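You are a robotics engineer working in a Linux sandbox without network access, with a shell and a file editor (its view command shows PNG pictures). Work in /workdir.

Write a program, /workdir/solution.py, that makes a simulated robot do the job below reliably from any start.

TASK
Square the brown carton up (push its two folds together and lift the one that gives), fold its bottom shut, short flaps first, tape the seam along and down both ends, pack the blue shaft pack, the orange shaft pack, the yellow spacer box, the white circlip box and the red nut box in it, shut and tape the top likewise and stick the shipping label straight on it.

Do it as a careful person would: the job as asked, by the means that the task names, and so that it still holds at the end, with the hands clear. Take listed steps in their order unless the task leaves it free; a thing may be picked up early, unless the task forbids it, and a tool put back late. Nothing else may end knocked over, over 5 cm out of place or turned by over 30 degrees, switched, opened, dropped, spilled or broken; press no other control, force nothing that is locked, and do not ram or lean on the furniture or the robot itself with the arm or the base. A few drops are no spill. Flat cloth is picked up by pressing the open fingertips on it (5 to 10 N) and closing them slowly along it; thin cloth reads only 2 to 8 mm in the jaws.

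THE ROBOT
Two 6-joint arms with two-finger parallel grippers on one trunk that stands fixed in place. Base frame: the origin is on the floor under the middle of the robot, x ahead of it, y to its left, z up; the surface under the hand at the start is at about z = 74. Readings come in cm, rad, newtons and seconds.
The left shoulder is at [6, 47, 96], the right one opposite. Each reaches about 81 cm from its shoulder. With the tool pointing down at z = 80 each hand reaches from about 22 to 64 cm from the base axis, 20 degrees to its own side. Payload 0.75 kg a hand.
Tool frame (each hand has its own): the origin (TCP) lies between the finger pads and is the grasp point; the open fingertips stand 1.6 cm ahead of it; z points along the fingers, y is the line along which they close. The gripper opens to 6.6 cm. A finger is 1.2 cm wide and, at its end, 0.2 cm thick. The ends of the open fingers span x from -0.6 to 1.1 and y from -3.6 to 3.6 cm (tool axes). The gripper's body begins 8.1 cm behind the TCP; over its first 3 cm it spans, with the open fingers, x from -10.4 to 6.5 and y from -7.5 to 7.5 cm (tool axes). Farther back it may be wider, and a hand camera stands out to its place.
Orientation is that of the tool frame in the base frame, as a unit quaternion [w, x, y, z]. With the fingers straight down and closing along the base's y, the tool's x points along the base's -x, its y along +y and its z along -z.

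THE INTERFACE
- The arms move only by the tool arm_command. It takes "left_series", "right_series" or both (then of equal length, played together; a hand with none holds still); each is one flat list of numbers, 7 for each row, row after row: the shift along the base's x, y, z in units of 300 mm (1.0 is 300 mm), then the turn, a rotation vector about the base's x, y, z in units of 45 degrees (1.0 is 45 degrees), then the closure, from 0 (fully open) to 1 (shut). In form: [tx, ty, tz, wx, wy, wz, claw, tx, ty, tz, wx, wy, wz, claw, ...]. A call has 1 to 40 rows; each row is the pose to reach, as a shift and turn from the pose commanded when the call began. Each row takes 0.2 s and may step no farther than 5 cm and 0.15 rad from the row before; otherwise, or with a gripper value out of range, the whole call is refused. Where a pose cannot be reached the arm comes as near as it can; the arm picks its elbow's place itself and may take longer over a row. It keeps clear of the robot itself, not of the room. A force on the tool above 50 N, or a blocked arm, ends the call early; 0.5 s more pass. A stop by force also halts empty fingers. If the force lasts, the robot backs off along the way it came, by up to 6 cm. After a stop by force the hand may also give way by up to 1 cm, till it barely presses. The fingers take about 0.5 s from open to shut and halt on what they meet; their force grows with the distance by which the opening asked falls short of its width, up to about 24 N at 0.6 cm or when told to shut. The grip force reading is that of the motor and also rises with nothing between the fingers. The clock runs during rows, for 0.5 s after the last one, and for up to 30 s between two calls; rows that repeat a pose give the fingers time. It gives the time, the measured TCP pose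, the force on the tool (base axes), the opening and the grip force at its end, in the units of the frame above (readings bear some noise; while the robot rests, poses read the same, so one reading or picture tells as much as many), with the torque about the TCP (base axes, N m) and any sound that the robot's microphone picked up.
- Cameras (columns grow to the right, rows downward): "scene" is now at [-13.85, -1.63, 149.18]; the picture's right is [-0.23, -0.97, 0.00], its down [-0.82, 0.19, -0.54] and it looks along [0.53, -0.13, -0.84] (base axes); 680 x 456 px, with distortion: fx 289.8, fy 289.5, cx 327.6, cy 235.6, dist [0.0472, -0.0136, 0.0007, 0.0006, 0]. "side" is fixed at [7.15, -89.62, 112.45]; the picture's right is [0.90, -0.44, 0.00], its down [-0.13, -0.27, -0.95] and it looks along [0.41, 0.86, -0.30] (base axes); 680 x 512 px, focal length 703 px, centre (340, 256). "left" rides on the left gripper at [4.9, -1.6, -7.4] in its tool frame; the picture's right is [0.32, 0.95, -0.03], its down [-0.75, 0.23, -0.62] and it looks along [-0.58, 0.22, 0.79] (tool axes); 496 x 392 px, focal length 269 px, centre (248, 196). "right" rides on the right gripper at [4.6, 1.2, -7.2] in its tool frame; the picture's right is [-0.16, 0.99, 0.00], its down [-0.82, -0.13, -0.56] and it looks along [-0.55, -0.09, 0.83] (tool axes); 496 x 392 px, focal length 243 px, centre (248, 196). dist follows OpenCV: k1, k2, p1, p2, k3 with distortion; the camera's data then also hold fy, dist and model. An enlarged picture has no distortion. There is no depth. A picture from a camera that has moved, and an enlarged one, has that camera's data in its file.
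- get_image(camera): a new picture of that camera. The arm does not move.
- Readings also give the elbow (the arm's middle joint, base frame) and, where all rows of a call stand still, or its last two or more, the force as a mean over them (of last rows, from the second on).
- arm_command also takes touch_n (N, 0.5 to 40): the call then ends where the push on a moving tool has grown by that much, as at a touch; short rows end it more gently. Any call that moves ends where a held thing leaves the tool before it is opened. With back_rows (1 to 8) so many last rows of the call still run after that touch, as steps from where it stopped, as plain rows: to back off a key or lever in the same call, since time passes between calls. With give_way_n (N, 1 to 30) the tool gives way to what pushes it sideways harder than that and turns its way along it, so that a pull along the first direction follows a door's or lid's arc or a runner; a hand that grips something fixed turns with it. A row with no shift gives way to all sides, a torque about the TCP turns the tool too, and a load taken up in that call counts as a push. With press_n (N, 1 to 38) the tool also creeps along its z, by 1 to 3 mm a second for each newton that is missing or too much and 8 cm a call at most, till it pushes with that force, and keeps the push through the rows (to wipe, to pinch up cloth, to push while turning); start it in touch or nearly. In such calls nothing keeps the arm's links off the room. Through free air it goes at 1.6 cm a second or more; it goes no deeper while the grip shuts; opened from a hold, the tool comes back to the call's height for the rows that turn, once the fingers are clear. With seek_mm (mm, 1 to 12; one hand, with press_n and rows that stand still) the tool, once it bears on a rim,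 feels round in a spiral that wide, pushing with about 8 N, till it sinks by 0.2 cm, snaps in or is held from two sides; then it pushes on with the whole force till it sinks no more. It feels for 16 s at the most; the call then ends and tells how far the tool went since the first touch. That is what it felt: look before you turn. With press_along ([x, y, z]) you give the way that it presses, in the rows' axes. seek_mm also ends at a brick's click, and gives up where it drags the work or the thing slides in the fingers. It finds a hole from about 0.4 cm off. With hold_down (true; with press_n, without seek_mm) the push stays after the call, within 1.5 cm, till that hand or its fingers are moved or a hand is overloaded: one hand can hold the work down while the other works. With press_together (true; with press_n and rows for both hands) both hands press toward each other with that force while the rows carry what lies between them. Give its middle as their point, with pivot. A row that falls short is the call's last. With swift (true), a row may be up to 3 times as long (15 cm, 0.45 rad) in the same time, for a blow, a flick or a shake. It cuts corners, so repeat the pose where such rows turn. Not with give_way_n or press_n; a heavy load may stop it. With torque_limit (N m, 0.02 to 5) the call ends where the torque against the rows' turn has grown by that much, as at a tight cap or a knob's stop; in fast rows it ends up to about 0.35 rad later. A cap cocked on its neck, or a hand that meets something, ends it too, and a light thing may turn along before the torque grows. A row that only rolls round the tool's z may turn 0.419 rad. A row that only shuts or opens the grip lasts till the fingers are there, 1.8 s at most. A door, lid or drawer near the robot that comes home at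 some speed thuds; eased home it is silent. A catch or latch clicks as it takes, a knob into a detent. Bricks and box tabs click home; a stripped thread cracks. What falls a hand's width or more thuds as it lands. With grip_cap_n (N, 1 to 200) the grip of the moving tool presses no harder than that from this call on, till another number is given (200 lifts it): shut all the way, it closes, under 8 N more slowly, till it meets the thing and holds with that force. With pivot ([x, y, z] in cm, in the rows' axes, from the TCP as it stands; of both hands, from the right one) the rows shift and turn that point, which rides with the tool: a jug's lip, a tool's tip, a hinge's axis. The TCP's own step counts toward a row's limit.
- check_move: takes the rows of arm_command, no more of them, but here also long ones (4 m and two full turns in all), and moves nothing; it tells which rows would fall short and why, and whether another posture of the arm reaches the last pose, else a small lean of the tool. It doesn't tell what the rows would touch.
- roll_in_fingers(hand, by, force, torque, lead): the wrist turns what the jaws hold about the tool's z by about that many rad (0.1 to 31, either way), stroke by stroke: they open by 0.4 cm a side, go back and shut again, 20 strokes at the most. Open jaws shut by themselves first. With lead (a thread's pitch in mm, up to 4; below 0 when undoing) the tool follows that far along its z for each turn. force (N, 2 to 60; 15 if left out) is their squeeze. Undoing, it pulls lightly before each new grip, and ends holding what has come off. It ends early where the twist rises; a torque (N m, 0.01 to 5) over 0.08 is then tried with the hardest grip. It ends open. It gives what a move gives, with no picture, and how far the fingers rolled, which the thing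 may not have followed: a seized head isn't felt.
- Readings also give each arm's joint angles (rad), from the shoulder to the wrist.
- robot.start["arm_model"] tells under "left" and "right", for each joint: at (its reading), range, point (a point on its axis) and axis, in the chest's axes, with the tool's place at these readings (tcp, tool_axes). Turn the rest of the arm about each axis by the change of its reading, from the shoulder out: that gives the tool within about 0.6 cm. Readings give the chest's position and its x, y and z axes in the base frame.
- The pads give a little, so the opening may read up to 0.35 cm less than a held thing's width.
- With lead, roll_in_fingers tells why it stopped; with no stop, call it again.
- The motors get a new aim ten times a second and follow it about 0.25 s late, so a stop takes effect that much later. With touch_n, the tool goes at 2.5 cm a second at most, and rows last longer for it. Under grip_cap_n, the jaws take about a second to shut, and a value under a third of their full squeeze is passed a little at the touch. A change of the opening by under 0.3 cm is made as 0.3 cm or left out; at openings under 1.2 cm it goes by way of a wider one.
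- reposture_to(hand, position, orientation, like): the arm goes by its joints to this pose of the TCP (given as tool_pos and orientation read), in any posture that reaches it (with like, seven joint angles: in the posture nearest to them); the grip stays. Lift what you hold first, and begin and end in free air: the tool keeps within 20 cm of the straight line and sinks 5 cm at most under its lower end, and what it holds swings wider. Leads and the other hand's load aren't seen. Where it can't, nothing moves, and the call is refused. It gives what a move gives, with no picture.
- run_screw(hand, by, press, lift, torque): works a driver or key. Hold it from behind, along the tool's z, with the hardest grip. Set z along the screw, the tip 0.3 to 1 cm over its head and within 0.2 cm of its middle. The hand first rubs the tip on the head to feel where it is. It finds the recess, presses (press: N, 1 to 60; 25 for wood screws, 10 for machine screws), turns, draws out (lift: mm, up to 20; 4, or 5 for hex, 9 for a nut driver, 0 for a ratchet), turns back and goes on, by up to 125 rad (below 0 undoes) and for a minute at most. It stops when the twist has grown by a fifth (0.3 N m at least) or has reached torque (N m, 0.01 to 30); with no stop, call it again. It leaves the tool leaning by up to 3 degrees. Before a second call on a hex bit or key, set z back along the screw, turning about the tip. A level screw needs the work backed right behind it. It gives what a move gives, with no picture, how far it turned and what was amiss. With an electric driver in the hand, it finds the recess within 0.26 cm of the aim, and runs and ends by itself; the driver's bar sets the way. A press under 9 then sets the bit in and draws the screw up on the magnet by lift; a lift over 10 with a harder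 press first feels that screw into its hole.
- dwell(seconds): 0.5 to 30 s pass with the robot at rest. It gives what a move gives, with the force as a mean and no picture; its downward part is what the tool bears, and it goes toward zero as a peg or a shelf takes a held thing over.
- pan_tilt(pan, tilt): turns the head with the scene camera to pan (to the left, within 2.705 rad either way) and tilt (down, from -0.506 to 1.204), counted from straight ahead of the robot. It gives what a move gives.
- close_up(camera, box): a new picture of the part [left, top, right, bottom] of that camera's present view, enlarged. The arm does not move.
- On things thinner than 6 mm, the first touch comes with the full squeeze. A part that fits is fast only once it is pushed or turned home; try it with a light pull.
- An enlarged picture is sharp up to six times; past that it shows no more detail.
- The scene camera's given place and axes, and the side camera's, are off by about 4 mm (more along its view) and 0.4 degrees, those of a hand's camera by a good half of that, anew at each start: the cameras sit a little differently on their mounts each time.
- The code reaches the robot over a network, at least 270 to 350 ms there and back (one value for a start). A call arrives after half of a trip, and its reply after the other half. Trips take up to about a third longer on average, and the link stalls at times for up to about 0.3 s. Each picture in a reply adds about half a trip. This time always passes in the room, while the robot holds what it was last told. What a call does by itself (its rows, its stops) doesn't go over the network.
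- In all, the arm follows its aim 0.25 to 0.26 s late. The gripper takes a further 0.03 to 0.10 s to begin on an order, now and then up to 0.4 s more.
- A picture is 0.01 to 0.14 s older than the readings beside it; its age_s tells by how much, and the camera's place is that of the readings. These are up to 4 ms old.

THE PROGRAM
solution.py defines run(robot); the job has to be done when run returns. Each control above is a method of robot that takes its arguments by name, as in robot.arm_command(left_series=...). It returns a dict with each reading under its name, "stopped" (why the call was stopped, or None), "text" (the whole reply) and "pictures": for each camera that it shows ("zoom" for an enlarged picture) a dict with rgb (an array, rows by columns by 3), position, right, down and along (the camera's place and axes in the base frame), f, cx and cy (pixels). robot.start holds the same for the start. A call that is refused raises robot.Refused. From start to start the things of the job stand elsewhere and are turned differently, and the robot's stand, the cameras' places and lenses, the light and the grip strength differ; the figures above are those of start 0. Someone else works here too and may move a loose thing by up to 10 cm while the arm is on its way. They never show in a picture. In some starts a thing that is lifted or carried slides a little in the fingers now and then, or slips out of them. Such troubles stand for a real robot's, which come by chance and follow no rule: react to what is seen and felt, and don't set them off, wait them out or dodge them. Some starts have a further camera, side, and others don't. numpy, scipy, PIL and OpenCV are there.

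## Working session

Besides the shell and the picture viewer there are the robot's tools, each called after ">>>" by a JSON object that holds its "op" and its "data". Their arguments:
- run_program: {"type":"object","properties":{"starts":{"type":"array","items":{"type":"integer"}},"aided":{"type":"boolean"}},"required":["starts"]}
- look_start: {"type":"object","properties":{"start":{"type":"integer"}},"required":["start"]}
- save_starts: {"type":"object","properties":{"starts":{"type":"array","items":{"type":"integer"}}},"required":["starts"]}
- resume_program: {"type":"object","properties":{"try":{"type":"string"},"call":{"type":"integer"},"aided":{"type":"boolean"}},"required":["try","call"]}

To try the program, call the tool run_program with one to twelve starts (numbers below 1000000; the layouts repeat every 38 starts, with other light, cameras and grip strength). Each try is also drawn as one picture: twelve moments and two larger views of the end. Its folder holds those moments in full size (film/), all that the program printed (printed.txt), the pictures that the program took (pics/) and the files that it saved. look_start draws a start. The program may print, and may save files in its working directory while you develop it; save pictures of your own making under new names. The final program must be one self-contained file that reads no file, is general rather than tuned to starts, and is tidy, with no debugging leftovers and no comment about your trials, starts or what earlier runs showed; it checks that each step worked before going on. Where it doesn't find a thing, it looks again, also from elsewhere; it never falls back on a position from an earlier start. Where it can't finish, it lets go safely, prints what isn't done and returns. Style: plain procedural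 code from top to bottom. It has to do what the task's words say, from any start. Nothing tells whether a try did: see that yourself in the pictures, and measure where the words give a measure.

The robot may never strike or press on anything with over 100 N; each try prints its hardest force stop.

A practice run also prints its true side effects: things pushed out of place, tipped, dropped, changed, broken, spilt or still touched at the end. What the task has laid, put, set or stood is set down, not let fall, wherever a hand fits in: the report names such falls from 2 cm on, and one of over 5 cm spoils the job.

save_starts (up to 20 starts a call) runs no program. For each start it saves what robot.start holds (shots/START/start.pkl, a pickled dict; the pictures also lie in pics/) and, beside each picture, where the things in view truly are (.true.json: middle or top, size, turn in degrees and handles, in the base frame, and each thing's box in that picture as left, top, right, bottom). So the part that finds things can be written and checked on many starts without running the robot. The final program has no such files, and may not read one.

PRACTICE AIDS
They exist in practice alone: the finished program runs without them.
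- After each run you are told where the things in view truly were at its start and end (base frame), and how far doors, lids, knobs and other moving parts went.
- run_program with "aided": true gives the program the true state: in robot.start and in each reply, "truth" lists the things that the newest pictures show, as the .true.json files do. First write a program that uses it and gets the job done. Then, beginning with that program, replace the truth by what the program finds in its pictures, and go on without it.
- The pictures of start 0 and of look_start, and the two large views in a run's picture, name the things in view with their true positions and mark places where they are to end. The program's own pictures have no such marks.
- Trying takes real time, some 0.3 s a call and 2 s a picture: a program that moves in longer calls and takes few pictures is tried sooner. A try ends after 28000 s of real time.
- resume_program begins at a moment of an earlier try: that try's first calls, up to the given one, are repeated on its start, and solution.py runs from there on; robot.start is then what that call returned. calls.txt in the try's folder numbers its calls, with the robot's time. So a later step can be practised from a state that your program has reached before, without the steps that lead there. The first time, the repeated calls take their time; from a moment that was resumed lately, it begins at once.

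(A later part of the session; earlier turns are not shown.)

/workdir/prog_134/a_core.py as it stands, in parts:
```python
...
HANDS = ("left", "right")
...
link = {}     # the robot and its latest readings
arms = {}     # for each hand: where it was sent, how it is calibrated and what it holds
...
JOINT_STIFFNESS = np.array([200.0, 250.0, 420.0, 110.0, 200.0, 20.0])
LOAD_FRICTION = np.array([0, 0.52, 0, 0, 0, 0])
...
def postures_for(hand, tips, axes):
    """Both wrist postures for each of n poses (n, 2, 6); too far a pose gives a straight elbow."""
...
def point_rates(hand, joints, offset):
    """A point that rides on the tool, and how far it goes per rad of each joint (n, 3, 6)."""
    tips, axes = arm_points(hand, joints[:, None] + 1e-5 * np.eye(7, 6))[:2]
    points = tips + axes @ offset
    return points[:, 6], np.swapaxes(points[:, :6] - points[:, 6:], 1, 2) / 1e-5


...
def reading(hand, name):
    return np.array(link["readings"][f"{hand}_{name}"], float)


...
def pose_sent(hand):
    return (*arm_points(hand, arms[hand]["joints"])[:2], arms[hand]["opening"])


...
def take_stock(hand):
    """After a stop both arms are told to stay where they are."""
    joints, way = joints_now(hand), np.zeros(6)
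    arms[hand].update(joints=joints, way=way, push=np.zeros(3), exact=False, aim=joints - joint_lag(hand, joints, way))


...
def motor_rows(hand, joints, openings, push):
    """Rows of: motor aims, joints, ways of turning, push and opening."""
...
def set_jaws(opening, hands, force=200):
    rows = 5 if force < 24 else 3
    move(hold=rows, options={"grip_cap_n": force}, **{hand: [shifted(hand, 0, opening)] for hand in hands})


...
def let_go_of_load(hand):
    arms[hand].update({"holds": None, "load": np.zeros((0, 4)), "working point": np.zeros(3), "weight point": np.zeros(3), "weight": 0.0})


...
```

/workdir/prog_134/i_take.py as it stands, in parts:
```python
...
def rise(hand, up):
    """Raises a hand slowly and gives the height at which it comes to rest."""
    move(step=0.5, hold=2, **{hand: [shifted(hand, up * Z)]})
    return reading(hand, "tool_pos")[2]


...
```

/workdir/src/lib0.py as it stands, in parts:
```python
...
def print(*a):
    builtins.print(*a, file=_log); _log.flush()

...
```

```bash
cd /workdir && cat exp/stick2.py | head -40; cat tools/build.py; cat prog/dev.py | head -80; grep -n -i "crack" runs/117_start39/log.txt runs/116_start2/log.txt | head -5 | cut -c1-200
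```

```text
def adopt(robot, push, opening):
    link['readings']={k:v for k,v in robot.start.items() if k.startswith(HANDS)}
    note(robot.start['stopped'])
    for h in HANDS:
        take_stock(h); a=arms[h]; a['opening']=opening; a['push']=push*Z
        a['aim']=motor_rows(h,np.array([a['joints']]*2),np.full(2,opening),None)[0,:6]
    show('start'); note([reading(h,'finger_force') for h in HANDS])
def job(robot):
    adopt(robot, PUSH, OPENING); h='right'
    dev_view('c', look('right')); look('scene'); angles('start')
    u=things[CARTON][1][:,0]; y=pose_sent(h)[1][:,1]
    move(step=0.4, hold=1, push={h: 0 * Z}, right=[shifted(h,(6.6-OPENING)/2*y+0.05*Z,6.6)]); show('opened',[h])
    move(step=1, right=[shifted(h,0.43*Z),shifted(h,0.45*Z+3*u)])
    show('back',[h]); look('scene'); angles('back')
# build.py final | build.py [exp.py|-] [run call]
import sys,base64,glob,zlib,re
src='\n\n'.join(open(f).read() for f in sorted(glob.glob('/workdir/prog/[a-z]_*.py')))
a=sys.argv[1:]
if a[:1]==['final']:
    open('/workdir/solution.py','w').write(''.join(l for l in src.splitlines(True) if not l.rstrip().endswith('# dev'))); sys.exit()
import os
if os.environ.get('Q'):
    src=''.join((l.replace('look("scene"); ','').replace('; dev_inside(hand)','') if l.rstrip().endswith('# dev') else l) for l in src.splitlines(True) if not re.match(r'\s*dev_(gun|inside|label)\(',l))
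st=''
if len(a)>2: st=base64.b64encode(zlib.compress(open(sorted(glob.glob(f'/workdir/runs/{a[1]}*/state_{a[2]}.pkl'),key=len)[0],'rb').read())).decode()
job='job=whole=run\n'+(open(a[0]).read() if a and a[0]!='-' else '')
open('/workdir/solution.py','w').write(src+open('/workdir/prog/dev.py').read()+f'\nSTATE={st!r}\n'+job+'\ndef run(robot): dev_main(robot, job)\n')


# ---- dev only
import pickle, base64, json, builtins, time, traceback, zlib
np.set_printoptions(precision=2, suppress=True, linewidth=220)
DEV = {'n': 0, 'truth': {}, 'clock': 0}
_log = open('log.txt', 'w'); _jl = open('joints.txt', 'w')
def _f(a):
    if isinstance(a, (float, np.floating)): return f'{a:.2f}'
    if isinstance(a, dict): return '{' + ' '.join(f'{k}:{_f(v)}' for k, v in a.items()) + '}'
    if isinstance(a, (list, tuple)): return '(' + ' '.join(_f(v) for v in a) + ')'
    return str(a)
def note(*a): builtins.print(DEV['n'], *map(_f, a), file=_log, flush=True)
def dev_reply(control, r):
    DEV['n'] += 1; DEV['clock'] = r.get('clock', DEV['clock'])
    link['sounds'] = link.get('sounds', '') + ' '.join(re.findall(r'heard.*', r['text']))
    for t in r.get('truth') or []: DEV['truth'][t['name']] = dict(t, n=DEV['n'])
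    if control not in ('get_image', 'close_up', 'pan_tilt'):
        extra = [l[:170] for l in r['text'].split('\n') if l and not l.startswith(('clock', 'left_', 'right_', 'chest', 'head', 'left joints', 'right joints', 'stops so far'))]
        if extra: note('!', extra)
def dev_moved(hand, row, stop, options):
    builtins.print(json.dumps([DEV['n'], hand, list(row), list(joints_now(hand)), list(reading(hand, 'wrist_force')), bool(stop), bool(arms[hand]['exact']), bool(arms[hand]['holds'])]), file=_jl, flush=True)
    if np.abs(joints_now(hand) - row[6:12]).max() > 0.3 and not stop: note('OFF POSTURE', hand, joints_now(hand), row[6:12])
def dev_unreachable(hand, cut):
    o = postures_for(hand, cut[0], cut[1]); m = joint_margin(o); k = m.max(1).argmin()
    note('UNREACHABLE', hand, 'now', arms[hand]['joints'], 'worst', k, len(o), cut[0][k], o[k, 0], o[k, 1], 'first', o[0, 0], 'last', o[-1, 0])
def dev_state(): return dict(arms=arms, world=world, solids=solids, things=things, DEV=DEV, link={k: v for k, v in link.items() if k != 'robot'})
def ckpt(name=''):
    pickle.dump(dev_state(), open(f"state_{DEV['n']}.pkl", 'wb')); note('CKPT', name, 't', DEV['clock'], 'cpu', time.process_time())
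def dev_resume(robot):
    s = pickle.loads(zlib.decompress(base64.b64decode(STATE)))
    for k, v in s.items(): globals()[k].update(v)
    link['robot'] = robot
    for h in HANDS:
        if 'weight' not in arms[h]: let_go_of_load(h)
        if 'aim' not in arms[h]: arms[h]['aim'] = arms[h]['joints'] - joint_lag(h, arms[h]['joints'], arms[h]['way'])
    world.setdefault('packed', {}); world.setdefault('weights', dict(LIKELY_WEIGHTS)); world.setdefault('corner angle', 2.0)
    if 'mat' not in world: note_table(np.array([42.1, -8.5, world['table']]), turn(Z, -94.6))
    globals()['wake_up'] = lambda robot: None
    if not things:
        old = dict(solids); solids.clear()
        for n, b in old.items():
            if n != 'feeder': note_place(n, b)
def dev_view(tag, view, **more):
    v = dict(view); v['rgb'] = cv2.imencode('.png', view['rgb'])[1]
    pickle.dump(dict(tag=tag, view={k: x for k, x in v.items() if k == 'rgb' or np.size(x) < 50}, **dev_state(), **more), open(f"view_{DEV['n']:04d}_{tag}.pkl", 'wb'))
def show(tag='', hands=HANDS):
    for h in hands:
        p, R = pose_now(h); pc, Rc, _ = pose_sent(h)
        note(tag, h[0], 'p', p, 'dp', p - pc, 'dR', np.degrees(vector_of(R @ Rc.T)).round(1), 'F', reading(h, 'wrist_force'), 'w', reading(h, 'width'))
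def angles(tag=''):
    T = DEV['truth']; c = T.get('brown carton')
    if c: note(tag, 'carton', c['centre'], c['yaw'], c['tilt'], '' if c['n'] == DEV['n'] else '(old)', {k[13:].replace(' flap', '').replace('bottom', 'B').replace('top', 'T').replace(' ', ''): str(t['now']) for k, t in sorted(T.items()) if 'now' in t and t['n'] == DEV['n'] and min(abs(t['now']), abs(t['now'] - 90)) > 1.5})
def dev_main(robot, job):
    try:
        if STATE: dev_resume(robot)
        for t in robot.start.get('truth') or []: DEV['truth'][t['name']] = dict(t, n=DEV['n'])
        job(robot)
    except Exception as e:
        note('CRASH', type(e).__name__, str(e)[:250], [f'{f.name}:{f.lineno}' for f in traceback.extract_tb(e.__traceback__)][1:])
        if 'Rb' in str(type(robot)): raise
    ckpt('end')
def dev_spotted(name, view, fit):
    t = DEV['truth'].get(name.replace('white ship', 'ship')); m, ax, half = things[name]; e = ''
    if t and t['n'] == DEV['n']:
        c = np.array(t['centre']) + (8 * heading(t['yaw']) + 0.3 * Z if name == CARTON else 0); d = m - c
        e = ('err', d - DEV.get('gauge', 0), round((yaw_of(ax[:, 0]) - t['yaw'] + 45) % 90 - 45, 1))
        if name == CARTON and world['table felt'] and 'gauge' not in DEV: DEV['gauge'] = d
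    if world['table felt']: note('spotted', name, view['camera'], fit[0], fit[1], m, round(yaw_of(ax[:, 0]), 1), *e)
def dev_gun(tag):
    look_closely(corners_of(*things[CARTON]), 25); g = DEV['truth'].get(GUN); snd = (link['sounds'].count('rip'), 'snap' * link['sounds'].count('snap'))
    M, B, _ = things[CARTON]; p, R = pose_now('right'); pc, Rc, _ = pose_sent('right'); w = arms['right']['working point']; c = DEV['truth'][CARTON]
    c = np.array(c['centre']) + DEV['gauge'] + 8.2 * heading(c['yaw'] + 90); r = ''
    if g and g['n'] == DEV['n']:
        C = np.array(g['centre']); d = unit(np.array(g['handles'][0]) - C); m, ax = carried_frame('right')
        z = unit(ax[:, 2] - d * (ax[:, 2] @ d)); a = -turn(z, -10.4) @ d; r = (C + 14.5 * a - 5.15 * np.cross(z, a) + DEV['gauge'] - M) @ B
    note(tag, 'true', r, 'model', (p + R @ w - M) @ B, 'sent', (pc + Rc @ w - M) @ B, 'w', reading('right', 'width'), 'carton', (c - M) @ B, *snd)
def dev_off(name, block):
    t = DEV['truth'].get(name.replace('white ship', 'ship'))
    return ('off', (block[0] - t['centre'] - DEV['gauge']) @ block[1]) if t and t['n'] == DEV['n'] else ''
runs/117_start39/log.txt:269:501 ! (heard: crack)
runs/116_start2/log.txt:18:164 ! (heard: crack)
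runs/116_start2/log.txt:23:205 ! (heard: crack)
runs/116_start2/log.txt:28:244 ! (heard: crack)
```

```bash
cd /workdir && sed -n 330,537p prog/a_core.py
```

```text
def motor_rows(hand, joints, openings, push):
    """Rows of: motor aims, joints, ways of turning, push and opening."""
    arm = arms[hand]
    ways = [arm["way"]]
    for change in np.diff(joints, axis=0):
        ways.append(np.clip(ways[-1] + change / 0.003, -1, 1))
    pushes = np.linspace(arm["push"], arm["push"] if push is None else push, len(joints))
    torques = arm["weight"] * point_rates(hand, joints, arm["weight point"])[1][:, 2] * (1 - LOAD_FRICTION * ways)
    torques += np.einsum("ni,nij->nj", pushes, point_rates(hand, joints, arm["working point"])[1])
    bend = torques / 100 / JOINT_STIFFNESS
    return np.column_stack([joints - joint_lag(hand, joints, np.array(ways)) + bend, joints, ways, pushes, openings])


def as_series(hand, rows):
    """Motor rows as the robot wants them: shifts and turns from the present command, and closures."""
    (point, start), (points, axes) = as_command(hand, arms[hand]["aim"]), as_command(hand, rows[:, :6])
    return np.column_stack([(points - point) / 30, vector_of(axes @ start.T) / (np.pi / 4), np.clip(1 - rows[:, 21] / FULL_OPENING, 0, 1)])


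def follow(paths, push=None, **options):
    """Takes the arms along {hand: (rows of joints, openings)}, which begin where they stand.

    push is {hand: force}: what the hand is to exert by the end, and from then on.
    """
    places = split_steps(np.max([np.abs(np.diff(joints, axis=0)).max(1) for joints, _ in paths.values()], 0) / 0.13)
    rows = {hand: motor_rows(hand, keep_point_straight(hand, joints, places), between(openings, places), (push or {}).get(hand))
            for hand, (joints, openings) in paths.items()}
    sizes = []
    for hand in paths:
        rows[hand][0, :6] = arms[hand]["aim"]
        points, axes = as_command(hand, rows[hand][:, :6])
        sizes += [length(np.diff(points, axis=0)) / 4.6, angle_between(axes[1:], axes[:-1]) / 0.14]
    places = split_steps(np.max(sizes, 0))[1:]
    rows = {hand: between(rows[hand], places) for hand in paths}
    done = 0
    while done < len(places):
        tables = {hand: as_series(hand, rows[hand][done:done + 40]) for hand in paths}
        within_half_turn = np.all([length(table[:, 3:6]) < 3.7 for table in tables.values()], 0)
        count = int(np.append(within_half_turn, False).argmin())
        reply = ask("arm_command", **{f"{hand}_series": tables[hand][:count].ravel().tolist() for hand in paths}, **options)
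        stop = reply["stopped"] or " ".join(re.findall(r"\w+ hand out of reach.*", reply["text"]))
        nearest = sum(np.abs(rows[hand][done:done + count, 6:12] - joints_now(hand)).sum(1) for hand in paths).argmin()
        count = min([count] + [max(int(row), nearest + 1) for row in re.findall(r"in row (\d+)", stop)])
        done += count
        for hand in paths:
            row = rows[hand][done - 1]
            arms[hand].update(aim=row[:6], joints=row[6:12], way=row[12:18], push=row[18:21], opening=row[21])
            dev_moved(hand, row, stop, options)  # dev
        if stop:
            return go_on_after(stop, {hand: rows[hand][done - 1:] for hand in paths}, options)
    for hand in paths:
        note_wrist_posture(hand)


def note_wrist_posture(hand):
    """A wrist may come out of its stretched posture on the other side than planned."""
    arm, astray = arms[hand], (joints_now(hand) - arms[hand]["joints"]) * [0, 0, 0, 1, 0, 1]
    if abs(astray[3]) > np.pi / 2:
        note("FLIPPED", hand)  # dev
        arm.update({key: arm[key] * [1, 1, 1, 1, -1, 1] + np.pi * np.sign(astray) for key in ("joints", "aim")})


def go_on_after(stop, rows, options):
    """Takes up the remaining rows after a harmless stop: a wrist hangs in its stretched posture, or a flap has left the fingers.

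    After any other, only a hand that had no part in it takes up its push again.
    """
    named, sent = [hand for hand in HANDS if f"{hand} hand" in stop], {hand: dict(arms[hand]) for hand in HANDS}
    if "out of reach" in stop:
        failed = reset = [hand for hand in named if abs(joints_now(hand)[4]) > 0.15 or not restate_command(hand)]
    else:
        failed, reset = [hand for hand in named if "left the tool" not in stop or arms[hand]["holds"]], HANDS
    for hand in reset:
        take_stock(hand)
    if resumed := [hand for hand in reset if not failed or hand not in (*rows, *failed)]:
        follow({hand: (np.linspace(arms[hand]["joints"], sent[hand]["joints"], 5), np.full(5, sent[hand]["opening"])) for hand in resumed},
               {hand: sent[hand]["push"] for hand in resumed})
    if failed:
        raise Trouble(stop)
    if paths := {hand: (rest[:, 6:12], rest[:, 21]) for hand, rest in rows.items() if len(rest) > 1}:
        follow(paths, {hand: rest[-1, 18:21] for hand, rest in rows.items()}, **options)


# ------------------------------------------------------------------ moving

def waypoints(routes, step=2.0, swing=7.0):
    """Cuts {hand: poses} into equally many short steps: {hand: (points, axes, openings)}."""
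    counts = [max(max(length(poses[k + 1][0] - poses[k][0]) / step, np.degrees(angle_between(poses[k + 1][1], poses[k][1])) / swing)
                  for poses in routes.values()) for k in range(len(next(iter(routes.values()))) - 1)]
    places = split_steps(np.array(counts) * 0.999)
    low = np.minimum(places.astype(int), len(counts) - 1)
    cut = {}
    for hand, poses in routes.items():
        points, axes, openings = (np.array(part, float) for part in zip(*poses))
        turns = vector_of(axes[1:] @ np.swapaxes(axes[:-1], 1, 2))
        cut[hand] = (between(points, places), matrix_of(turns[low] * (places - low)[:, None]) @ axes[low], between(openings, places))
    return cut


def joint_path(hand, points, axes, start=None, slack=6.0):
    """The smoothest rows of joints through the waypoints, or None.

    The wrist may change over to its other posture where that turns the tool off its course by less than slack.
    """
    options = postures_for(hand, points, axes)
    margins = joint_margin(options)
    unfit = np.where(margins < 0.015, np.inf, np.maximum(0.15 - margins, 0))
    if np.isinf(unfit[1:].min(1)).any():
        return None
    before, after = options[:-1, :, None], options[1:, None]
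    halfway = arm_points(hand, (before + after) / 2)[1]
    off = np.degrees(angle_between(halfway, axes[:-1, None, None]) + angle_between(halfway, axes[1:, None, None])
                     - angle_between(axes[:-1], axes[1:])[:, None, None]) / 2
    steps = np.where(off > slack, np.inf, np.abs(after - before).sum(-1) + 0.2 * off)
    if start is None:
        total = unfit[0] + 0.2 * np.abs(options[0] - arms[hand]["joints"]).sum(-1)
    else:
        total = np.where(np.arange(2) == np.abs(options[0] - start).sum(-1).argmin(), 0.0, np.inf)
    came_from = []
    for k in range(len(steps)):
        sums = total[:, None] + steps[k]
        came_from.append(sums.argmin(0))
        total = sums.min(0) + unfit[k + 1]
    if np.isinf(total.min()):
        return None
    choices = [total.argmin()]
    for origin in came_from[::-1]:
        choices.append(origin[choices[-1]])
    joints = options[np.arange(len(options)), choices[::-1]]
    if start is not None:
        joints[0] = start
    return joints


def room_along(hand, poses, ignore=(), slack=6.0):
    """The least gap that the arm would have, to things or to its joints' ends, on straight lines through the poses; -99 if it cannot follow them."""
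    points, axes, openings = waypoints({hand: poses + poses[-1:]}, 3.0, 10.0)[hand]
    joints = joint_path(hand, points, axes, slack=slack)
    return -99.0 if joints is None else np.minimum(clearance(hand, joints, openings, ignore), 12 * joint_margin(joints) - 0.5).min()


def most_room(hand, options, route, ignore=(), enough=1.5):
    """The first of the options whose route(*option) leaves the arm enough room, or else the one that leaves most: (room, option)."""
    rooms = []
    for option in options:
        rooms.append((room_along(hand, route(*option), ignore), option))
        if rooms[-1][0] >= enough:
            break
    return max(rooms, key=lambda pair: pair[0])


def roomiest(hand, options, route, ignore=()):
    room, option = most_room(hand, options, route, ignore)
    note("roomiest", hand, room, option)  # dev
    if room < -1:
        raise Trouble(f"the {hand} hand has no room")
    return option


def eased_path(hand, points, axes, start, slack):
    """Rows of joints through the waypoints. Where the arm does not quite reach, the tool leans or rolls by a few degrees."""
    across = unit(np.cross(points - shoulder(hand), Z))
    eased = np.array([matrix_of(np.radians(angle) * axis) @ axes
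                      for angle in sorted(np.arange(-8, 8.1, 0.5), key=abs) for axis in (across, axes[..., 2])])
    margins = np.array([joint_margin(postures_for(hand, points, each)) for each in eased])
    for leeway, postures in itertools.product((slack, 2.5 * slack), ([0, 1], [0], [1])):
        least = np.argmax(margins[..., postures].max(-1) > 0.02, 0)
        joints = joint_path(hand, points, eased[least, np.arange(len(points))], start, leeway)
        if joints is not None:
            if leeway > slack or least[1:].any(): note("EASED", hand, leeway, postures, least.max() / 8)  # dev
            return joints
    dev_unreachable(hand, (points, axes))  # dev
    raise Trouble(f"the {hand} arm does not reach")


def move(step=2.0, swing=7.0, hold=0, slack=6.0, push=None, options=None, **goals):
    """Straight moves of one hand or both through lists of poses, step cm and swing degrees to a row at most."""
    routes = {hand: [pose_sent(hand)] + poses for hand, poses in goals.items()}
    longest = max(map(len, routes.values())) + hold
    cut = waypoints({hand: poses + poses[-1:] * (longest - len(poses)) for hand, poses in routes.items()}, step, swing)
    paths = {hand: (eased_path(hand, points, axes, arms[hand]["joints"], slack), openings) for hand, (points, axes, openings) in cut.items()}
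    follow(paths, push, **(options or {}))


def shifted(hand, shift, opening=None):
    """The pose that a hand was sent to, shifted."""
    point, axes, present = pose_sent(hand)
    return point + shift, axes, present if opening is None else opening


def withdraw(hand, far):
    """Moves a hand up and out, by the way that leaves it most room."""
    back = -pose_sent(hand)[1][:, 2]
    ways = [unit(way) for way in (back + Z, Z, back + 0.2 * Z, Z + 0.5 * X, Z + unit(shoulder(hand) - pose_sent(hand)[0]))]
    way = max(ways, key=lambda way: sum(min(room_along(hand, [shifted(hand, gone * way)]), gone / 2) for gone in np.linspace(1, far, 4)))
    move(step=1, **{hand: [shifted(hand, far * way)]})


def set_jaws(opening, hands, force=200):
    rows = 5 if force < 24 else 3
    move(hold=rows, options={"grip_cap_n": force}, **{hand: [shifted(hand, 0, opening)] for hand in hands})


def exert(**pushes):
    """Lets hands that touch something push on it with these forces."""
    move(hold=4, push=pushes, **{hand: [pose_sent(hand)] for hand in pushes})
```

```bash
cd /workdir && grep -n "def take_stock" -A14 prog/a_core.py; ls -d runs/13[0-3]*/ ; ls runs/130_start170/state_* runs/12[0-9]*/state_* | head -5
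cat > exp/crack.py <<'E'
def adopt(robot):
    link['readings']={k:v for k,v in robot.start.items() if k.startswith(HANDS)}
    for h in HANDS:
        let_go_of_load(h); take_stock(h); arms[h]['opening']=reading(h,'width'); arms[h]['push']=0*Z
    h=min(HANDS,key=lambda h:reading(h,'tool_pos')[2]); a=arms[h]
    p,R,_=pose_sent(h); o=postures_for(h,np.array([p-0.7*R[:,2]]),np.array([R]))[0]
    q=o[np.abs(o-a['joints']).sum(1).argmin()]; a['way']=np.clip((a['joints']-q)/0.003,-1,1)
    a['aim']=motor_rows(h,np.array([a['joints']]*2),np.full(2,a['opening']),None)[0,:6]
    return h
def job(robot):
    h=adopt(robot)
    levers = point_rates(h, arms[h]["joints"][None], np.zeros(3))[1][0, 2]
    give = (levers ** 2 * (1 + LOAD_FRICTION) / JOINT_STIFFNESS).sum() / 100
    def cycle():
        out=[(rise(h,up),reading(h,'wrist_force')[2]) for up in (2,2,-2,-2)]
        print(out, reading(h,'width'), reading(h,'finger_force')); return np.array(out)
    a=cycle(); set_jaws(0,[h],12); arms[h]['weight']=5.0; arms[h]['weight point']=np.zeros(3)
    b=cycle(); print('by sag', (5+(a-b)[:2,0]/give).round(2), 'force', (a-b)[:,1].round(1), 'give', round(give,3))
    link['sounds']=''
    for f in np.arange(13,26,1.0):
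        set_jaws(3.8,[h],f); set_jaws(0,[h],f); print(f, reading(h,'finger_force'), end=' | ')
        if 'crack' in link['sounds']: print('CRACK'); break
E
ls runs/133_start170 runs/132_start170
```

```text
300:def take_stock(hand):
301-    """After a stop both arms are told to stay where they are."""
302-    joints, way = joints_now(hand), np.zeros(6)
303-    arms[hand].update(joints=joints, way=way, push=np.zeros(3), exact=False, aim=joints - joint_lag(hand, joints, way))
304-
305-
306-def between(rows, places):
307-    """Rows read off at fractional row numbers."""
308-    low = np.minimum(places.astype(int), len(rows) - 2)
309-    share = (places - low).reshape((-1,) + (1,) * (rows.ndim - 1))
310-    return rows[low] * (1 - share) + rows[low + 1] * share
311-
312-
313-def split_steps(sizes):
314-    """Fractional row numbers that cut each step into as many parts as its size asks for."""
runs/130_start170/
runs/131_start170/
runs/132_start170/
runs/133_start170/
runs/120_start39/state_136.pkl
runs/120_start39/state_159.pkl
runs/120_start39/state_191.pkl
runs/120_start39/state_205.pkl
runs/120_start39/state_206.pkl
runs/132_start170:
calls.txt
film
film.png
joints.txt
log.txt
pics
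printed.txt
solution.py
state_254.pkl

runs/133_start170:
calls.txt
film
film.png
joints.txt
log.txt
pics
printed.txt
solution.py
state_272.pkl
view_0248_carton.pkl
view_0256_carton.pkl
view_0267_carton.pkl
view_0270_carton.pkl
```

```bash
cd /workdir && python3 tools/build.py exp/crack.py 133_start170 272 && ls -la solution.py
```

```text
-rw-r--r-- 1 agent agent 159751 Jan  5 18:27 solution.py
```

>>> {"op": "resume_program", "data": {"try": "136_start271828", "call": 387}}

```text
start 271828: the program ran to its end; ended at 997 s after 35 calls; force stops 0; side effects: none; picture: runs/142_start271828/film.png
truly, at the start (base frame, cm): brown carton middle [45.3, -5.0, 73.4], turned -94.0 degrees; blue shaft pack middle [61.6, 8.1, 74.4], turned -77.0 degrees; brown carton inside top [40.8, -4.7, 81.6], turned -94.0 degrees; orange shaft pack middle [65.4, -22.2, 74.4], turned -82.0 degrees; yellow spacer box middle [42.4, 28.3, 75.0], turned -28.0 degrees; white circlip box middle [39.8, 38.7, 75.0], turned -16.0 degrees; red nut box middle [29.1, 29.7, 75.0], turned 133.0 degrees; shipping label middle [63.6, 29.4, 80.5], turned -68.0 degrees; brown carton front bottom flap middle [36.1, -4.4, 73.4], turned to 0.0 degrees (shut 90.0, open 0.0); brown carton back bottom flap middle [35.1, -20.3, 74.3], turned to 0.0 degrees (shut 90.0, open 0.0); brown carton left bottom flap middle [36.9, 1.1, 74.1], turned to 0.0 degrees (shut 90.0, open 0.0); brown carton back wall middle [44.2, -20.9, 74.3], turned to 178.0 degrees (shut 90.0, open 0.0); brown carton left wall middle [45.6, 0.5, 74.1], turned to 2.0 degrees (shut 90.0, open 0.0); label feeder middle [66.0, 30.4, 76.8], turned -68.0 degrees; brown carton right bottom flap middle [35.2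, -25.9, 73.7], turned to -0.0 degrees (shut 90.0, open 0.0); brown carton right wall middle [43.9, -26.5, 73.7], turned to 2.0 degrees (shut 90.0, open 0.0)
truly, at the end (base frame, cm): brown carton middle [43.4, -0.2, 78.4], turned -89.0 degrees; orange shaft pack middle [60.2, -23.5, 74.6], turned -37.0 degrees; yellow spacer box middle [42.3, 28.3, 75.0], turned -28.0 degrees; white circlip box middle [39.8, 38.7, 75.0], turned -16.0 degrees; red nut box middle [29.1, 29.7, 75.0], turned 133.0 degrees; shipping label middle [63.6, 29.4, 80.5], turned -68.0 degrees; red tape gun middle [53.9, -48.4, 75.9], turned -41.0 degrees; brown carton right wall middle [35.4, -13.8, 78.4], turned to 92.0 degrees (shut 90.0, open 0.0); brown carton right top flap middle [35.4, -14.8, 87.0], turned to -15.3 degrees (shut 90.0, open 0.0); brown carton right bottom flap middle [35.5, -9.7, 73.8], turned to 89.8 degrees (shut 90.0, open 0.0); brown carton front top flap middle [44.1, -0.2, 87.5], turned to -9.7 degrees (shut 90.0, open 0.0); brown carton front bottom flap middle [39.4, -0.3, 73.4], turned to 90.1 degrees (shut 90.0, open 0.0); leaflet middle [83.4, -7.2, 86.3], turned -86.0 degrees; brown carton back wall middle [27.1, 0.1, 78.4], turned to 88.0 degrees (shut 90.0, open 0.0); brown carton back top flap middle [26.4, 0.1, 87.5], turned to -9.2 degrees (shut 90.0, open 0.0); brown carton left bottom flap middle [35.0, 9.5, 73.8], turned to 89.8 degrees (shut 90.0, open 0.0)
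truly, parts that move: brown carton front bottom flap turns from 90 (shut) to 0 (open) degrees: 0 at the start, 0 to 90.1 on the way, 90.1 at the end; brown carton back bottom flap turns from 90 (shut) to 0 (open) degrees: 0 at the start, 0 to 0 on the way, 0 at the end; brown carton left bottom flap turns from 90 (shut) to 0 (open) degrees: 0 at the start, 0 to 89.8 on the way, 89.8 at the end; brown carton back wall turns from 90 (shut) to 0 (open) degrees: 178 at the start, 88 to 178 on the way, 88 at the end; brown carton left wall turns from 90 (shut) to 0 (open) degrees: 2 at the start, 2 to 2 on the way, 2 at the end; brown carton right bottom flap turns from 90 (shut) to 0 (open) degrees: -0 at the start, -0 to 89.8 on the way, 89.8 at the end; brown carton right wall turns from 90 (shut) to 0 (open) degrees: 2 at the start, 2 to 92 on the way, 92 at the end; brown carton right top flap turns from 90 (shut) to 0 (open) degrees: -15.3 at the start, -15.3 to -15.3 on the way, -15.3 at the end
[(np.float64(77.43), np.float64(-6.3)), (np.float64(79.35), np.float64(-6.6)), (np.float64(77.93), np.float64(9.2)), (np.float64(77.91), np.float64(25.9))] 3.76 0.0
[(np.float64(78.11), np.float64(-5.8)), (np.float64(80.32), np.float64(-5.5)), (np.float64(77.53), np.float64(2.3)), (np.float64(77.38), np.float64(18.2))] 0.0 16.3
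by sag [1.71 0.31] force [-0.5 -1.1  6.9  7.7] give 0.207
13.0 9.3 | 14.0 0.0 | 15.0 1.8 | 16.0 16.6 | 17.0 0.0 | 18.0 4.5 | 19.0 16.6 | 20.0 16.4 | 21.0 16.4 | 22.0 16.6 | 23.0 17.1 | 24.0 16.7 | 25.0 17.1 |
```

```bash
cd /workdir && python3 - <<'E'
s=open('exp/crack.py').read()
s=s[:s.index("    def cycle():")]+'''    def cycle(ups):
        out=[(float(rise(h,up)),float(reading(h,'wrist_force')[2])) for up in ups]
        print(out, reading(h,'width'), reading(h,'finger_force')); return np.array(out)
    set_jaws(0,[h],12); arms[h]['weight']=5.0; arms[h]['weight point']=np.zeros(3)
    b=cycle((2,2,-2,-2)); let_go_of_load(h)
    link['sounds']=''
    for f in np.arange(14,26,1.0):
        set_jaws(3.8,[h],f); set_jaws(0,[h],f); print(f, reading(h,'finger_force'), end=' | ')
        if 'crack' in link['sounds']: print('CRACK'); break
    set_jaws(5,[h]); a=cycle((2,2)); print('by sag', (5+(a-b[:2])[:,0]/give).round(2), 'force', (a-b[:2])[:,1].round(1), 'give', round(give,3))
'''
open('exp/crack.py','w').write(s)
E
python3 tools/build.py exp/crack.py 133_start170 272
```

```text
(no output)
```

>>> {"op": "resume_program", "data": {"try": "136_start271828", "call": 387}}

```text
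start 271828: the program ran to its end; ended at 957 s after 20 calls; force stops 0; side effects: ct shafts orange broken; the hand isn't clear of ct shafts orange; picture: runs/143_start271828/film.png
truly, at the start (base frame, cm): brown carton middle [45.3, -5.0, 73.4], turned -94.0 degrees; blue shaft pack middle [61.6, 8.1, 74.4], turned -77.0 degrees; brown carton inside top [40.8, -4.7, 81.6], turned -94.0 degrees; orange shaft pack middle [65.4, -22.2, 74.4], turned -82.0 degrees; yellow spacer box middle [42.4, 28.3, 75.0], turned -28.0 degrees; white circlip box middle [39.8, 38.7, 75.0], turned -16.0 degrees; red nut box middle [29.1, 29.7, 75.0], turned 133.0 degrees; shipping label middle [63.6, 29.4, 80.5], turned -68.0 degrees; brown carton front bottom flap middle [36.1, -4.4, 73.4], turned to 0.0 degrees (shut 90.0, open 0.0); brown carton back bottom flap middle [35.1, -20.3, 74.3], turned to 0.0 degrees (shut 90.0, open 0.0); brown carton left bottom flap middle [36.9, 1.1, 74.1], turned to 0.0 degrees (shut 90.0, open 0.0); brown carton back wall middle [44.2, -20.9, 74.3], turned to 178.0 degrees (shut 90.0, open 0.0); brown carton left wall middle [45.6, 0.5, 74.1], turned to 2.0 degrees (shut 90.0, open 0.0); label feeder middle [66.0, 30.4, 76.8], turned -68.0 degrees; brown carton right bottom flap middle [35.2, -25.9, 73.7], turned to -0.0 degrees (shut 90.0, open 0.0); brown carton right wall middle [43.9, -26.5, 73.7], turned to 2.0 degrees (shut 90.0, open 0.0)
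truly, at the end (base frame, cm): brown carton middle [43.4, -0.2, 78.4], turned -89.0 degrees; orange shaft pack middle [57.2, -26.4, 74.6], turned -33.0 degrees; yellow spacer box middle [42.3, 28.3, 75.0], turned -28.0 degrees; white circlip box middle [39.8, 38.7, 75.0], turned -16.0 degrees; red nut box middle [29.1, 29.7, 75.0], turned 133.0 degrees; shipping label middle [63.6, 29.4, 80.5], turned -68.0 degrees; red tape gun middle [53.9, -48.4, 75.9], turned -41.0 degrees; brown carton right wall middle [35.4, -13.8, 78.4], turned to 92.0 degrees (shut 90.0, open 0.0); brown carton right top flap middle [35.4, -14.8, 87.0], turned to -15.3 degrees (shut 90.0, open 0.0); brown carton right bottom flap middle [35.5, -9.7, 73.8], turned to 89.8 degrees (shut 90.0, open 0.0); brown carton front top flap middle [44.1, -0.2, 87.5], turned to -9.7 degrees (shut 90.0, open 0.0); brown carton front bottom flap middle [39.4, -0.3, 73.4], turned to 90.1 degrees (shut 90.0, open 0.0); leaflet middle [83.4, -7.2, 86.3], turned -86.0 degrees; brown carton back wall middle [27.1, 0.1, 78.4], turned to 88.0 degrees (shut 90.0, open 0.0); brown carton back top flap middle [26.4, 0.1, 87.5], turned to -9.2 degrees (shut 90.0, open 0.0); brown carton left bottom flap middle [35.0, 9.5, 73.8], turned to 89.8 degrees (shut 90.0, open 0.0)
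truly, parts that move: brown carton front bottom flap turns from 90 (shut) to 0 (open) degrees: 0 at the start, 0 to 90.1 on the way, 90.1 at the end; brown carton back bottom flap turns from 90 (shut) to 0 (open) degrees: 0 at the start, 0 to 0 on the way, 0 at the end; brown carton left bottom flap turns from 90 (shut) to 0 (open) degrees: 0 at the start, 0 to 89.8 on the way, 89.8 at the end; brown carton back wall turns from 90 (shut) to 0 (open) degrees: 178 at the start, 88 to 178 on the way, 88 at the end; brown carton left wall turns from 90 (shut) to 0 (open) degrees: 2 at the start, 2 to 2 on the way, 2 at the end; brown carton right bottom flap turns from 90 (shut) to 0 (open) degrees: -0 at the start, -0 to 89.8 on the way, 89.8 at the end; brown carton right wall turns from 90 (shut) to 0 (open) degrees: 2 at the start, 2 to 92 on the way, 92 at the end; brown carton right top flap turns from 90 (shut) to 0 (open) degrees: -15.3 at the start, -15.3 to -15.3 on the way, -15.3 at the end
[(77.45, -11.8), (79.36, -11.6), (77.19, 0.5), (75.41, 5.1)] 2.92 11.1
14.0 11.8 | 15.0 12.1 | 16.0 14.0 | 17.0 16.3 | 18.0 16.6 | 19.0 20.6 | CRACK
[(77.06, -6.6), (79.33, -6.5)] 5.04 0.1
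by sag [3.11 4.85] force [5.2 5.1] give 0.207
```

```bash
cd /workdir && python3 - <<'E'
import glob,re,collections
L=dict(yellow=3.0,white=1.6,red=3.0)
rows={}
for f in sorted(glob.glob('runs/*/log.txt')):
    r=int(f.split('/')[1].split('_')[0])
    if r<119: continue
    s=int(re.search(r'start(\d+)',f)[1]); d={}
    for l in open(f):
        m=re.search(r'weighed (\w+) .* (-?[\d.]+) ([\d.]+)$',l) or re.search(r'weighed (\w+) .*box (-?[\d.]+) ([\d.]+)',l)
        if m and m[1] not in d: d[m[1]]=round(L[m[1]]+float(m[2]),1)
    if d: rows[(r,s)]=d
for k,d in rows.items(): print(k,[d.get(n) for n in L],end='; ')
E
echo; grep -h -E "CRACK|crack|limit|weight" runs/116_start*/printed.txt runs/11[45]_start*/printed.txt | head -30 | cut -c1-200
```

```text
(120, 39) [1.0, 0.7, 2.1]; (120, 52) [4.8, 0.8, 3.0]; (120, 55) [4.0, 1.2, 3.3]; (120, 56) [1.4, 0.3, 1.0]; (120, 58) [2.6, 0.2, 1.5]; (120, 60) [2.5, 1.2, 1.3]; (120, 61) [5.9, 2.5, 2.9]; (120, 62) [3.3, 0.8, 1.8]; (120, 63) [3.8, 2.0, 3.1]; (120, 65) [3.7, 1.0, 3.1]; (120, 67) [0.8, 0.7, 1.4]; (120, 70) [2.8, 0.4, 4.0]; (123, 38) [1.4, 0.0, 2.7]; (123, 62) [2.6, 1.5, 1.2]; (123, 68) [1.7, 1.1, 3.2]; (123, 69) [1.5, 0.5, 1.5]; (123, 71) [2.0, 1.3, 3.7]; (123, 72) [4.8, 0.8, 1.5]; (123, 73) [2.5, 0.9, 2.4]; (123, 74) [1.5, 1.2, 3.1]; (123, 75) [3.7, 0.9, 2.9]; (123, 82) [6.0, 2.1, 2.5]; (123, 88) [1.4, 0.0, 1.8]; (123, 92) [3.1, 0.8, 2.0]; (129, 177) [None, 2.1, None]; (129, 178) [3.7, 1.1, None]; 
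```

```bash
cd /workdir && for f in runs/11[4-9]_start*/log.txt; do n=$(grep -c -i crack $f); [ $n -gt 0 ] && { echo "== $f"; grep -i -A2 "crack" $f | grep -v -E "heard|^--|CKPT" | cut -c1-200; }; done | head -90; ls -t exp | head -20
```

```text
== runs/116_start2/log.txt
167 SQ white (0 0) W [ 0.55 -0.74] -0.50 ((1 1.70)) (4.58 4.52 4.39 4.12 3.78 3.78 3.06) 28.30
171 spotted yellow spacer box scene 1.00 1.00 [35.44 24.   74.92] -111.70 err [ 0.23  0.12 -0.28] -0.70
205 SQ yellow (0 0) W [4.42 3.56] 5.20 ((1 0.30) (2 1.60)) (4.60 4.60 4.58 4.54 4.52 4.52 4.01) 23.20
209 spotted red nut box scene 1.00 1.00 [46.82 18.54 74.92] -151.10 err [ 0.3   0.06 -0.38] -0.10
244 SQ red (0 0) W [2.43 3.71] 3.40 ((1 0.40) (2 1.40)) (4.64 4.62 4.60 4.56 4.43 4.43 3.67) 23.80
== runs/116_start3/log.txt
165 SQ white (0 0) W [2.4  2.09] 2.40 ((1 1.40)) (5.07 5.03 5.03 5.00 4.96 4.96 4.39) 28.10
169 spotted yellow spacer box scene 1.00 1.00 [43.34 18.48 76.78] -130.40 err [-0.23 -0.08 -0.08] 0.60
== runs/116_start4/log.txt
171 SQ white (-16 0) W [2.58 1.37] 2.40 ((1 0.30) (2 2.10)) (4.49 4.22 3.83 3.39 3.03 2.63 2.18) 28.50
176 spotted yellow spacer box scene 0.95 0.95 [41.89 10.28 76.63] -174.50 err [ 0.21  0.14 -0.26] -0.50
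211 SQ yellow (0 0) W [2.04 1.53] 2.00 ((1 0.30) (2 1.80)) (4.62 4.60 4.25 4.00 3.71 3.35 2.44) 29.30
216 spotted red nut box scene 1.00 1.00 [33.27 11.45 76.7 ] -74.60 err [ 0.09  0.11 -0.19] -0.60
262 SQ red (8 7) W [1.09 1.59] 1.30 ((1 0.30) (2 0.40) (3 0.60) (4 1.20)) (4.75 4.72 4.65 4.42 4.22 3.87 2.96) 28.90
== runs/116_start6/log.txt
168 SQ white (0 0) W [1.88 1.03] 0.60 ((1 1.50)) (4.75 4.72 4.70 4.67 4.67 4.67 4.21) 27.40
172 spotted yellow spacer box scene 1.00 1.00 [52.21 26.62 75.7 ] -107.80 err [-0.36  0.14 -0.17] 0.20
== runs/116_start66/log.txt
168 SQ white (0 0) W [1.95 2.93] 2.50 ((1 1.40)) (5.13 5.05 4.78 4.41 4.21 3.80 2.84) 29.10
172 spotted yellow spacer box scene 1.00 1.00 [39.22 34.75 75.76] -159.80 err [-0.07 -0.04  0.03] -0.80
201 SQ yellow (0 0) W [4.59 4.1 ] 3.50 ((1 1.30)) (5.16 5.13 5.10 5.10 5.10 5.08 4.61) 27.60
206 spotted red nut box scene 1.00 1.00 [47.69 24.59 75.76] -15.60 err [-0.09 -0.1   0.03] -0.60
258 SQ red (56 7) W [2.16 1.99] 3.20 ((1 0.40) (2 0.60) (3 0.50) (4 0.50) (5 0.50)) (5.34 5.31 5.28 5.25 5.22 5.05 4.00) 28.50
== runs/116_start7/log.txt
227 SQ white (0 0) W [2.16 2.73] 2.50 ((1 0.30) (2 0.30) (3 0.40) (4 1.50)) (4.91 4.90 4.87 4.87 4.86 4.84 4.47) 28.60
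231 spotted yellow spacer box scene 1.00 1.00 [35.01 27.28 76.83] -33.60 err [-0.09 -0.07 -0.21] -0.60
== runs/117_start39/log.txt
502 expected [39.32 29.03 75.04] -56.53
503 spotted orange shaft pack left 0.85 0.80 [40.05 29.32 75.04] -55.70 err [ 0.47  0.11 -0.07] 0.30
crack.py
probe3.py
probe2.py
probe.py
sol_134.py
t.py
stick2.py
stick1.py
sol_124.py
roll.py
sq.py
sq3.py
sq2.py
go.py
x.py
one.py
t1.py
f13.py
all.py
f12.py
```

```bash
cd /workdir && sed -n 258,272p runs/117_start39/log.txt | cut -c1-220; grep -n "^def squeeze" -A4 runs/117_start39/solution.py | cut -c1-220;  grep -n "def draw_nearer" -A16 runs/117_start39/solution.py | grep -n -E "jaws|squeeze"; for f in $(grep -l "heard.*crack" runs/*/log.txt | grep -v -E "116_|14[0-9]_"); do echo $f; grep -B2 -A1 "crack" $f | cut -c1-180; done; cat exp/sq.py
```

```text
475 spotted yellow spacer box left 1.00 1.00 [39.08 35.18 75.5 ] -100.80 err [ 0.2  -0.13 -0.1 ] 0.20
480 grip yellow spacer box l p [38.71 34.92 74.59] dp [-0.33 -0.14 -0.12] dR [-0.   0.2 -0.2] F [ 0.1 -0.9  4.4] w 5.04
481 trial l p [38.76 35.08 76.61] dp [-0.28  0.02 -0.09] dR [ 0.4  0.2 -0.5] F [ 0.   0.4 -8.6] w 5.04
481 weighed yellow spacer box -0.24 3.00
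483 lifted l p [39.14 34.85 79.85] dp [ 0.11 -0.2   0.15] dR [-0.1 -0.3 -0.3] F [ 0.  -0.5 -7.9] w 5.04
490 search 85 1
490 draw orange shaft pack left -10.82 LLLLpppppRppppp (0 0 25)
492 spotted orange shaft pack left 0.78 0.51 [62.36  7.2  75.04] -80.50 err [ 0.08 -0.01 -0.07] -0.50
494 spotted orange shaft pack left 0.86 0.51 [62.41  7.14 75.04] -80.40 err [ 0.14 -0.07 -0.07] -0.40
496 end grip l p [61.08 17.69 75.1 ] dp [ 0.25 -0.19  0.37] dR [ 0.  -0.5 -0.6] F [-6.8  3.7  5.2] w 3.51
499 drawn l p [33.61 38.15 75.91] dp [-0.02 -0.07 -0.05] dR [ 0.1  0.1 -0.2] F [ 5.6 -6.2 -8.3] w 2.79
501 ! (heard: crack)
502 expected [39.32 29.03 75.04] -56.53
503 spotted orange shaft pack left 0.85 0.80 [40.05 29.32 75.04] -55.70 err [ 0.47  0.11 -0.07] 0.30
503 CARTON [ 35.   0. -90.]
1777:def squeeze(hand, name):
1778-    """Shuts the jaws as hard as a thing needs it. The grip for a heavy box would dent a light one."""
1779-    set_jaws(0, [hand], float(np.clip(3.3 * world["weights"][name], 8, 17)) if name in BOXES else 20 if name in PACKS else 200)
1780-
1781-
9:2383-    squeeze(hand, name)
12:2386-        raise Trouble(f"the {name} is not in the jaws")
runs/105_start4/log.txt
175 spotted white circlip box left 1.00 1.00 [47.97  2.68 76.71] -171.10 err [ 0.15  0.06 -0.22] -0.10
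177 spotted white circlip box left 1.00 1.00 [47.97  2.63 76.71] -171.10 err [ 0.15  0.01 -0.22] -0.10
179 ! (heard: crack)
179 grip white circlip box l p [48.22  2.02 76.14] dp [ 0.21 -0.4   0.14] dR [-0.7 -0.6  0. ] F [0.  1.5 1.2] w 4.42
runs/112_start4/log.txt
142 spotted yellow spacer box left 1.00 1.00 [41.66 10.29 76.66] -174.30 err [-0.17  0.12 -0.25] -0.30
144 grip yellow spacer box l p [41.56 10.29 75.46] dp [-0.23  0.04 -0.4 ] dR [ 0.1  0.  -0.4] F [ 2.6 -0.9  2.9] w 4.63
151 ! (heard: crack)
162 SQ yellow spacer box 4.59 ((7 4.63 6.90) (9 4.63 6.70) (11 4.52 8.70) (13 4.26 10.20) (15 3.89 13.50) (18 3.56 15.60) (21 3.24 17.60) (200 2.22 32.60) 2.31)
--
173 spotted white circlip box left 1.00 1.00 [48.    2.62 76.7 ] -171.20 err [-0.14  0.05 -0.22] -0.20
175 grip white circlip box l p [48.84  2.67 75.94] dp [0.38 0.04 0.04] dR [-0.  -0.5 -0.2] F [-13.1  14.8   3.6] w 4.58
181 ! (heard: crack)
193 SQ white circlip box 4.69 ((7 4.58 6.40) (9 4.58 5.80) (11 4.06 8.90) (13 3.73 11.40) (15 3.34 12.90) (18 2.91 15.10) (21 2.42 18.10) (200 2.17 32.70) 2.27)
runs/112_start66/log.txt
145 spotted yellow spacer box left 1.00 1.00 [39.09 34.87 75.82] -159.40 err [-0.12  0.13  0.  ] -0.40
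147 grip yellow spacer box l p [38.88 34.8  74.89] dp [-0.19  0.04 -0.13] dR [ 0.2 -0.  -0.2] F [-0.7  0.3  4.6] w 5.16
162 ! (heard: crack)
165 SQ yellow spacer box 5.01 ((7 5.16 7.50) (9 5.16 7.70) (11 5.13 9.10) (13 5.10 12.10) (15 5.10 12.30) (18 5.10 16.20) (21 5.08 19.30) (200 4.61 27.30) 4.70)
--
175 spotted white circlip box left 1.00 1.00 [30.37 29.13 75.84] -102.80 err [-0.24  0.1   0.02] -0.80
177 grip white circlip box l p [30.27 29.02 74.91] dp [-0.17 -0.03 -0.13] dR [ 0.1  0.  -0.7] F [-0.3  0.9  4.6] w 5.13
185 ! (heard: crack)
195 SQ white circlip box 5.06 ((7 5.13 6.70) (9 5.13 6.80) (11 5.05 8.50) (13 4.70 10.50) (15 4.47 11.70) (18 4.03 15.20) (21 3.68 17.40) (200 2.46 31.20) 2.55)
--
204 spotted red nut box left 0.85 0.77 [47.69 24.89 75.85] -9.60 err [-0.02  0.26  0.03] 5.40
206 grip red nut box l p [49.25 24.23 75.22] dp [ 0.17 -0.04 -0.06] dR [-0.2  0.  -0.1] F [-3.1  1.4  6.2] w 5.34
221 ! (heard: crack)
224 SQ red nut box 5.08 ((7 5.34 6.10) (9 5.34 6.10) (11 5.31 8.70) (13 5.28 12.40) (15 5.25 14.20) (18 5.19 15.30) (21 5.05 17.10) (200 3.92 27.10) 4.18)
runs/117_start39/log.txt
496 end grip l p [61.08 17.69 75.1 ] dp [ 0.25 -0.19  0.37] dR [ 0.  -0.5 -0.6] F [-6.8  3.7  5.2] w 3.51
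499 drawn l p [33.61 38.15 75.91] dp [-0.02 -0.07 -0.05] dR [ 0.1  0.1 -0.2] F [ 5.6 -6.2 -8.3] w 2.79
501 ! (heard: crack)
502 expected [39.32 29.03 75.04] -56.53
def bob(n=2, up=2.0):
    out = []
    for _ in range(n):
        move(step=0.5, hold=2, left=[shifted('left', up * Z)]); out += [float(reading('left', 'tool_pos')[2])]; F = float(reading('left', 'wrist_force')[2])
        move(step=0.5, hold=1, left=[shifted('left', -up * Z)])
    return np.array(out), F
def job(robot):
    wake_up(robot); survey(); fragile = True
    for name in sorted(BOXES, key=lambda n: 'white' not in n):
      for attempt in range(2):
        try:
            find(name)
            room, grip = max((min(room_to_grip('left', name, things[name], g), 0.5) - 0.001 * k, g) for k, g in enumerate(upright(MOVING_GRIPS, 7)))
            if room < -0.3: note('skip', name); break
            route = lambda: route_around(things[name], grip)
            come_around('left', name, route); move(step=0.7, hold=1, left=route()[2:])
            z0, F0 = bob(); set_jaws(0, ['left'], 7); z1, F1 = bob()
            r = point_rates('left', arms['left']['joints'][None], np.zeros(3))[1][0, 2]; give = (r ** 2 * (1 + LOAD_FRICTION) / JOINT_STIFFNESS).sum() / 100
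            lifts = []
            for f in (1, 2, 3, 4, 5):
                set_jaws(6.2, ['left']); set_jaws(0, ['left'], f); ask('dwell', seconds=1); home = pose_sent('left')
                try: move(step=0.5, hold=4, left=[shifted('left', 1.5 * Z)])
                except Trouble: pass
                look('left'); t = DEV['truth'][name]; lifts.append((f, round(t['centre'][2] + DEV['gauge'][2] - things[name][0][2], 1)))
                move(step=0.5, left=[home])
                if lifts[-1][1] > 1.1: break
            ws = []
            set_jaws(6.2, ['left'])
            for f in (7, 11, 13, 15, 18, 21, 200):
                set_jaws(0, ['left'], f); ws.append(float(reading('left', 'width')))
            note('SQ', name.split()[0], grip[1:], 'W', (z0 - z1) / give, F0 - F1, lifts, ws, float(reading('left', 'finger_force')))
            set_jaws(6.6, ['left']); withdraw('left', 7); park('left'); break
        except Trouble as t:
            note('T', str(t)); free_hands()
```

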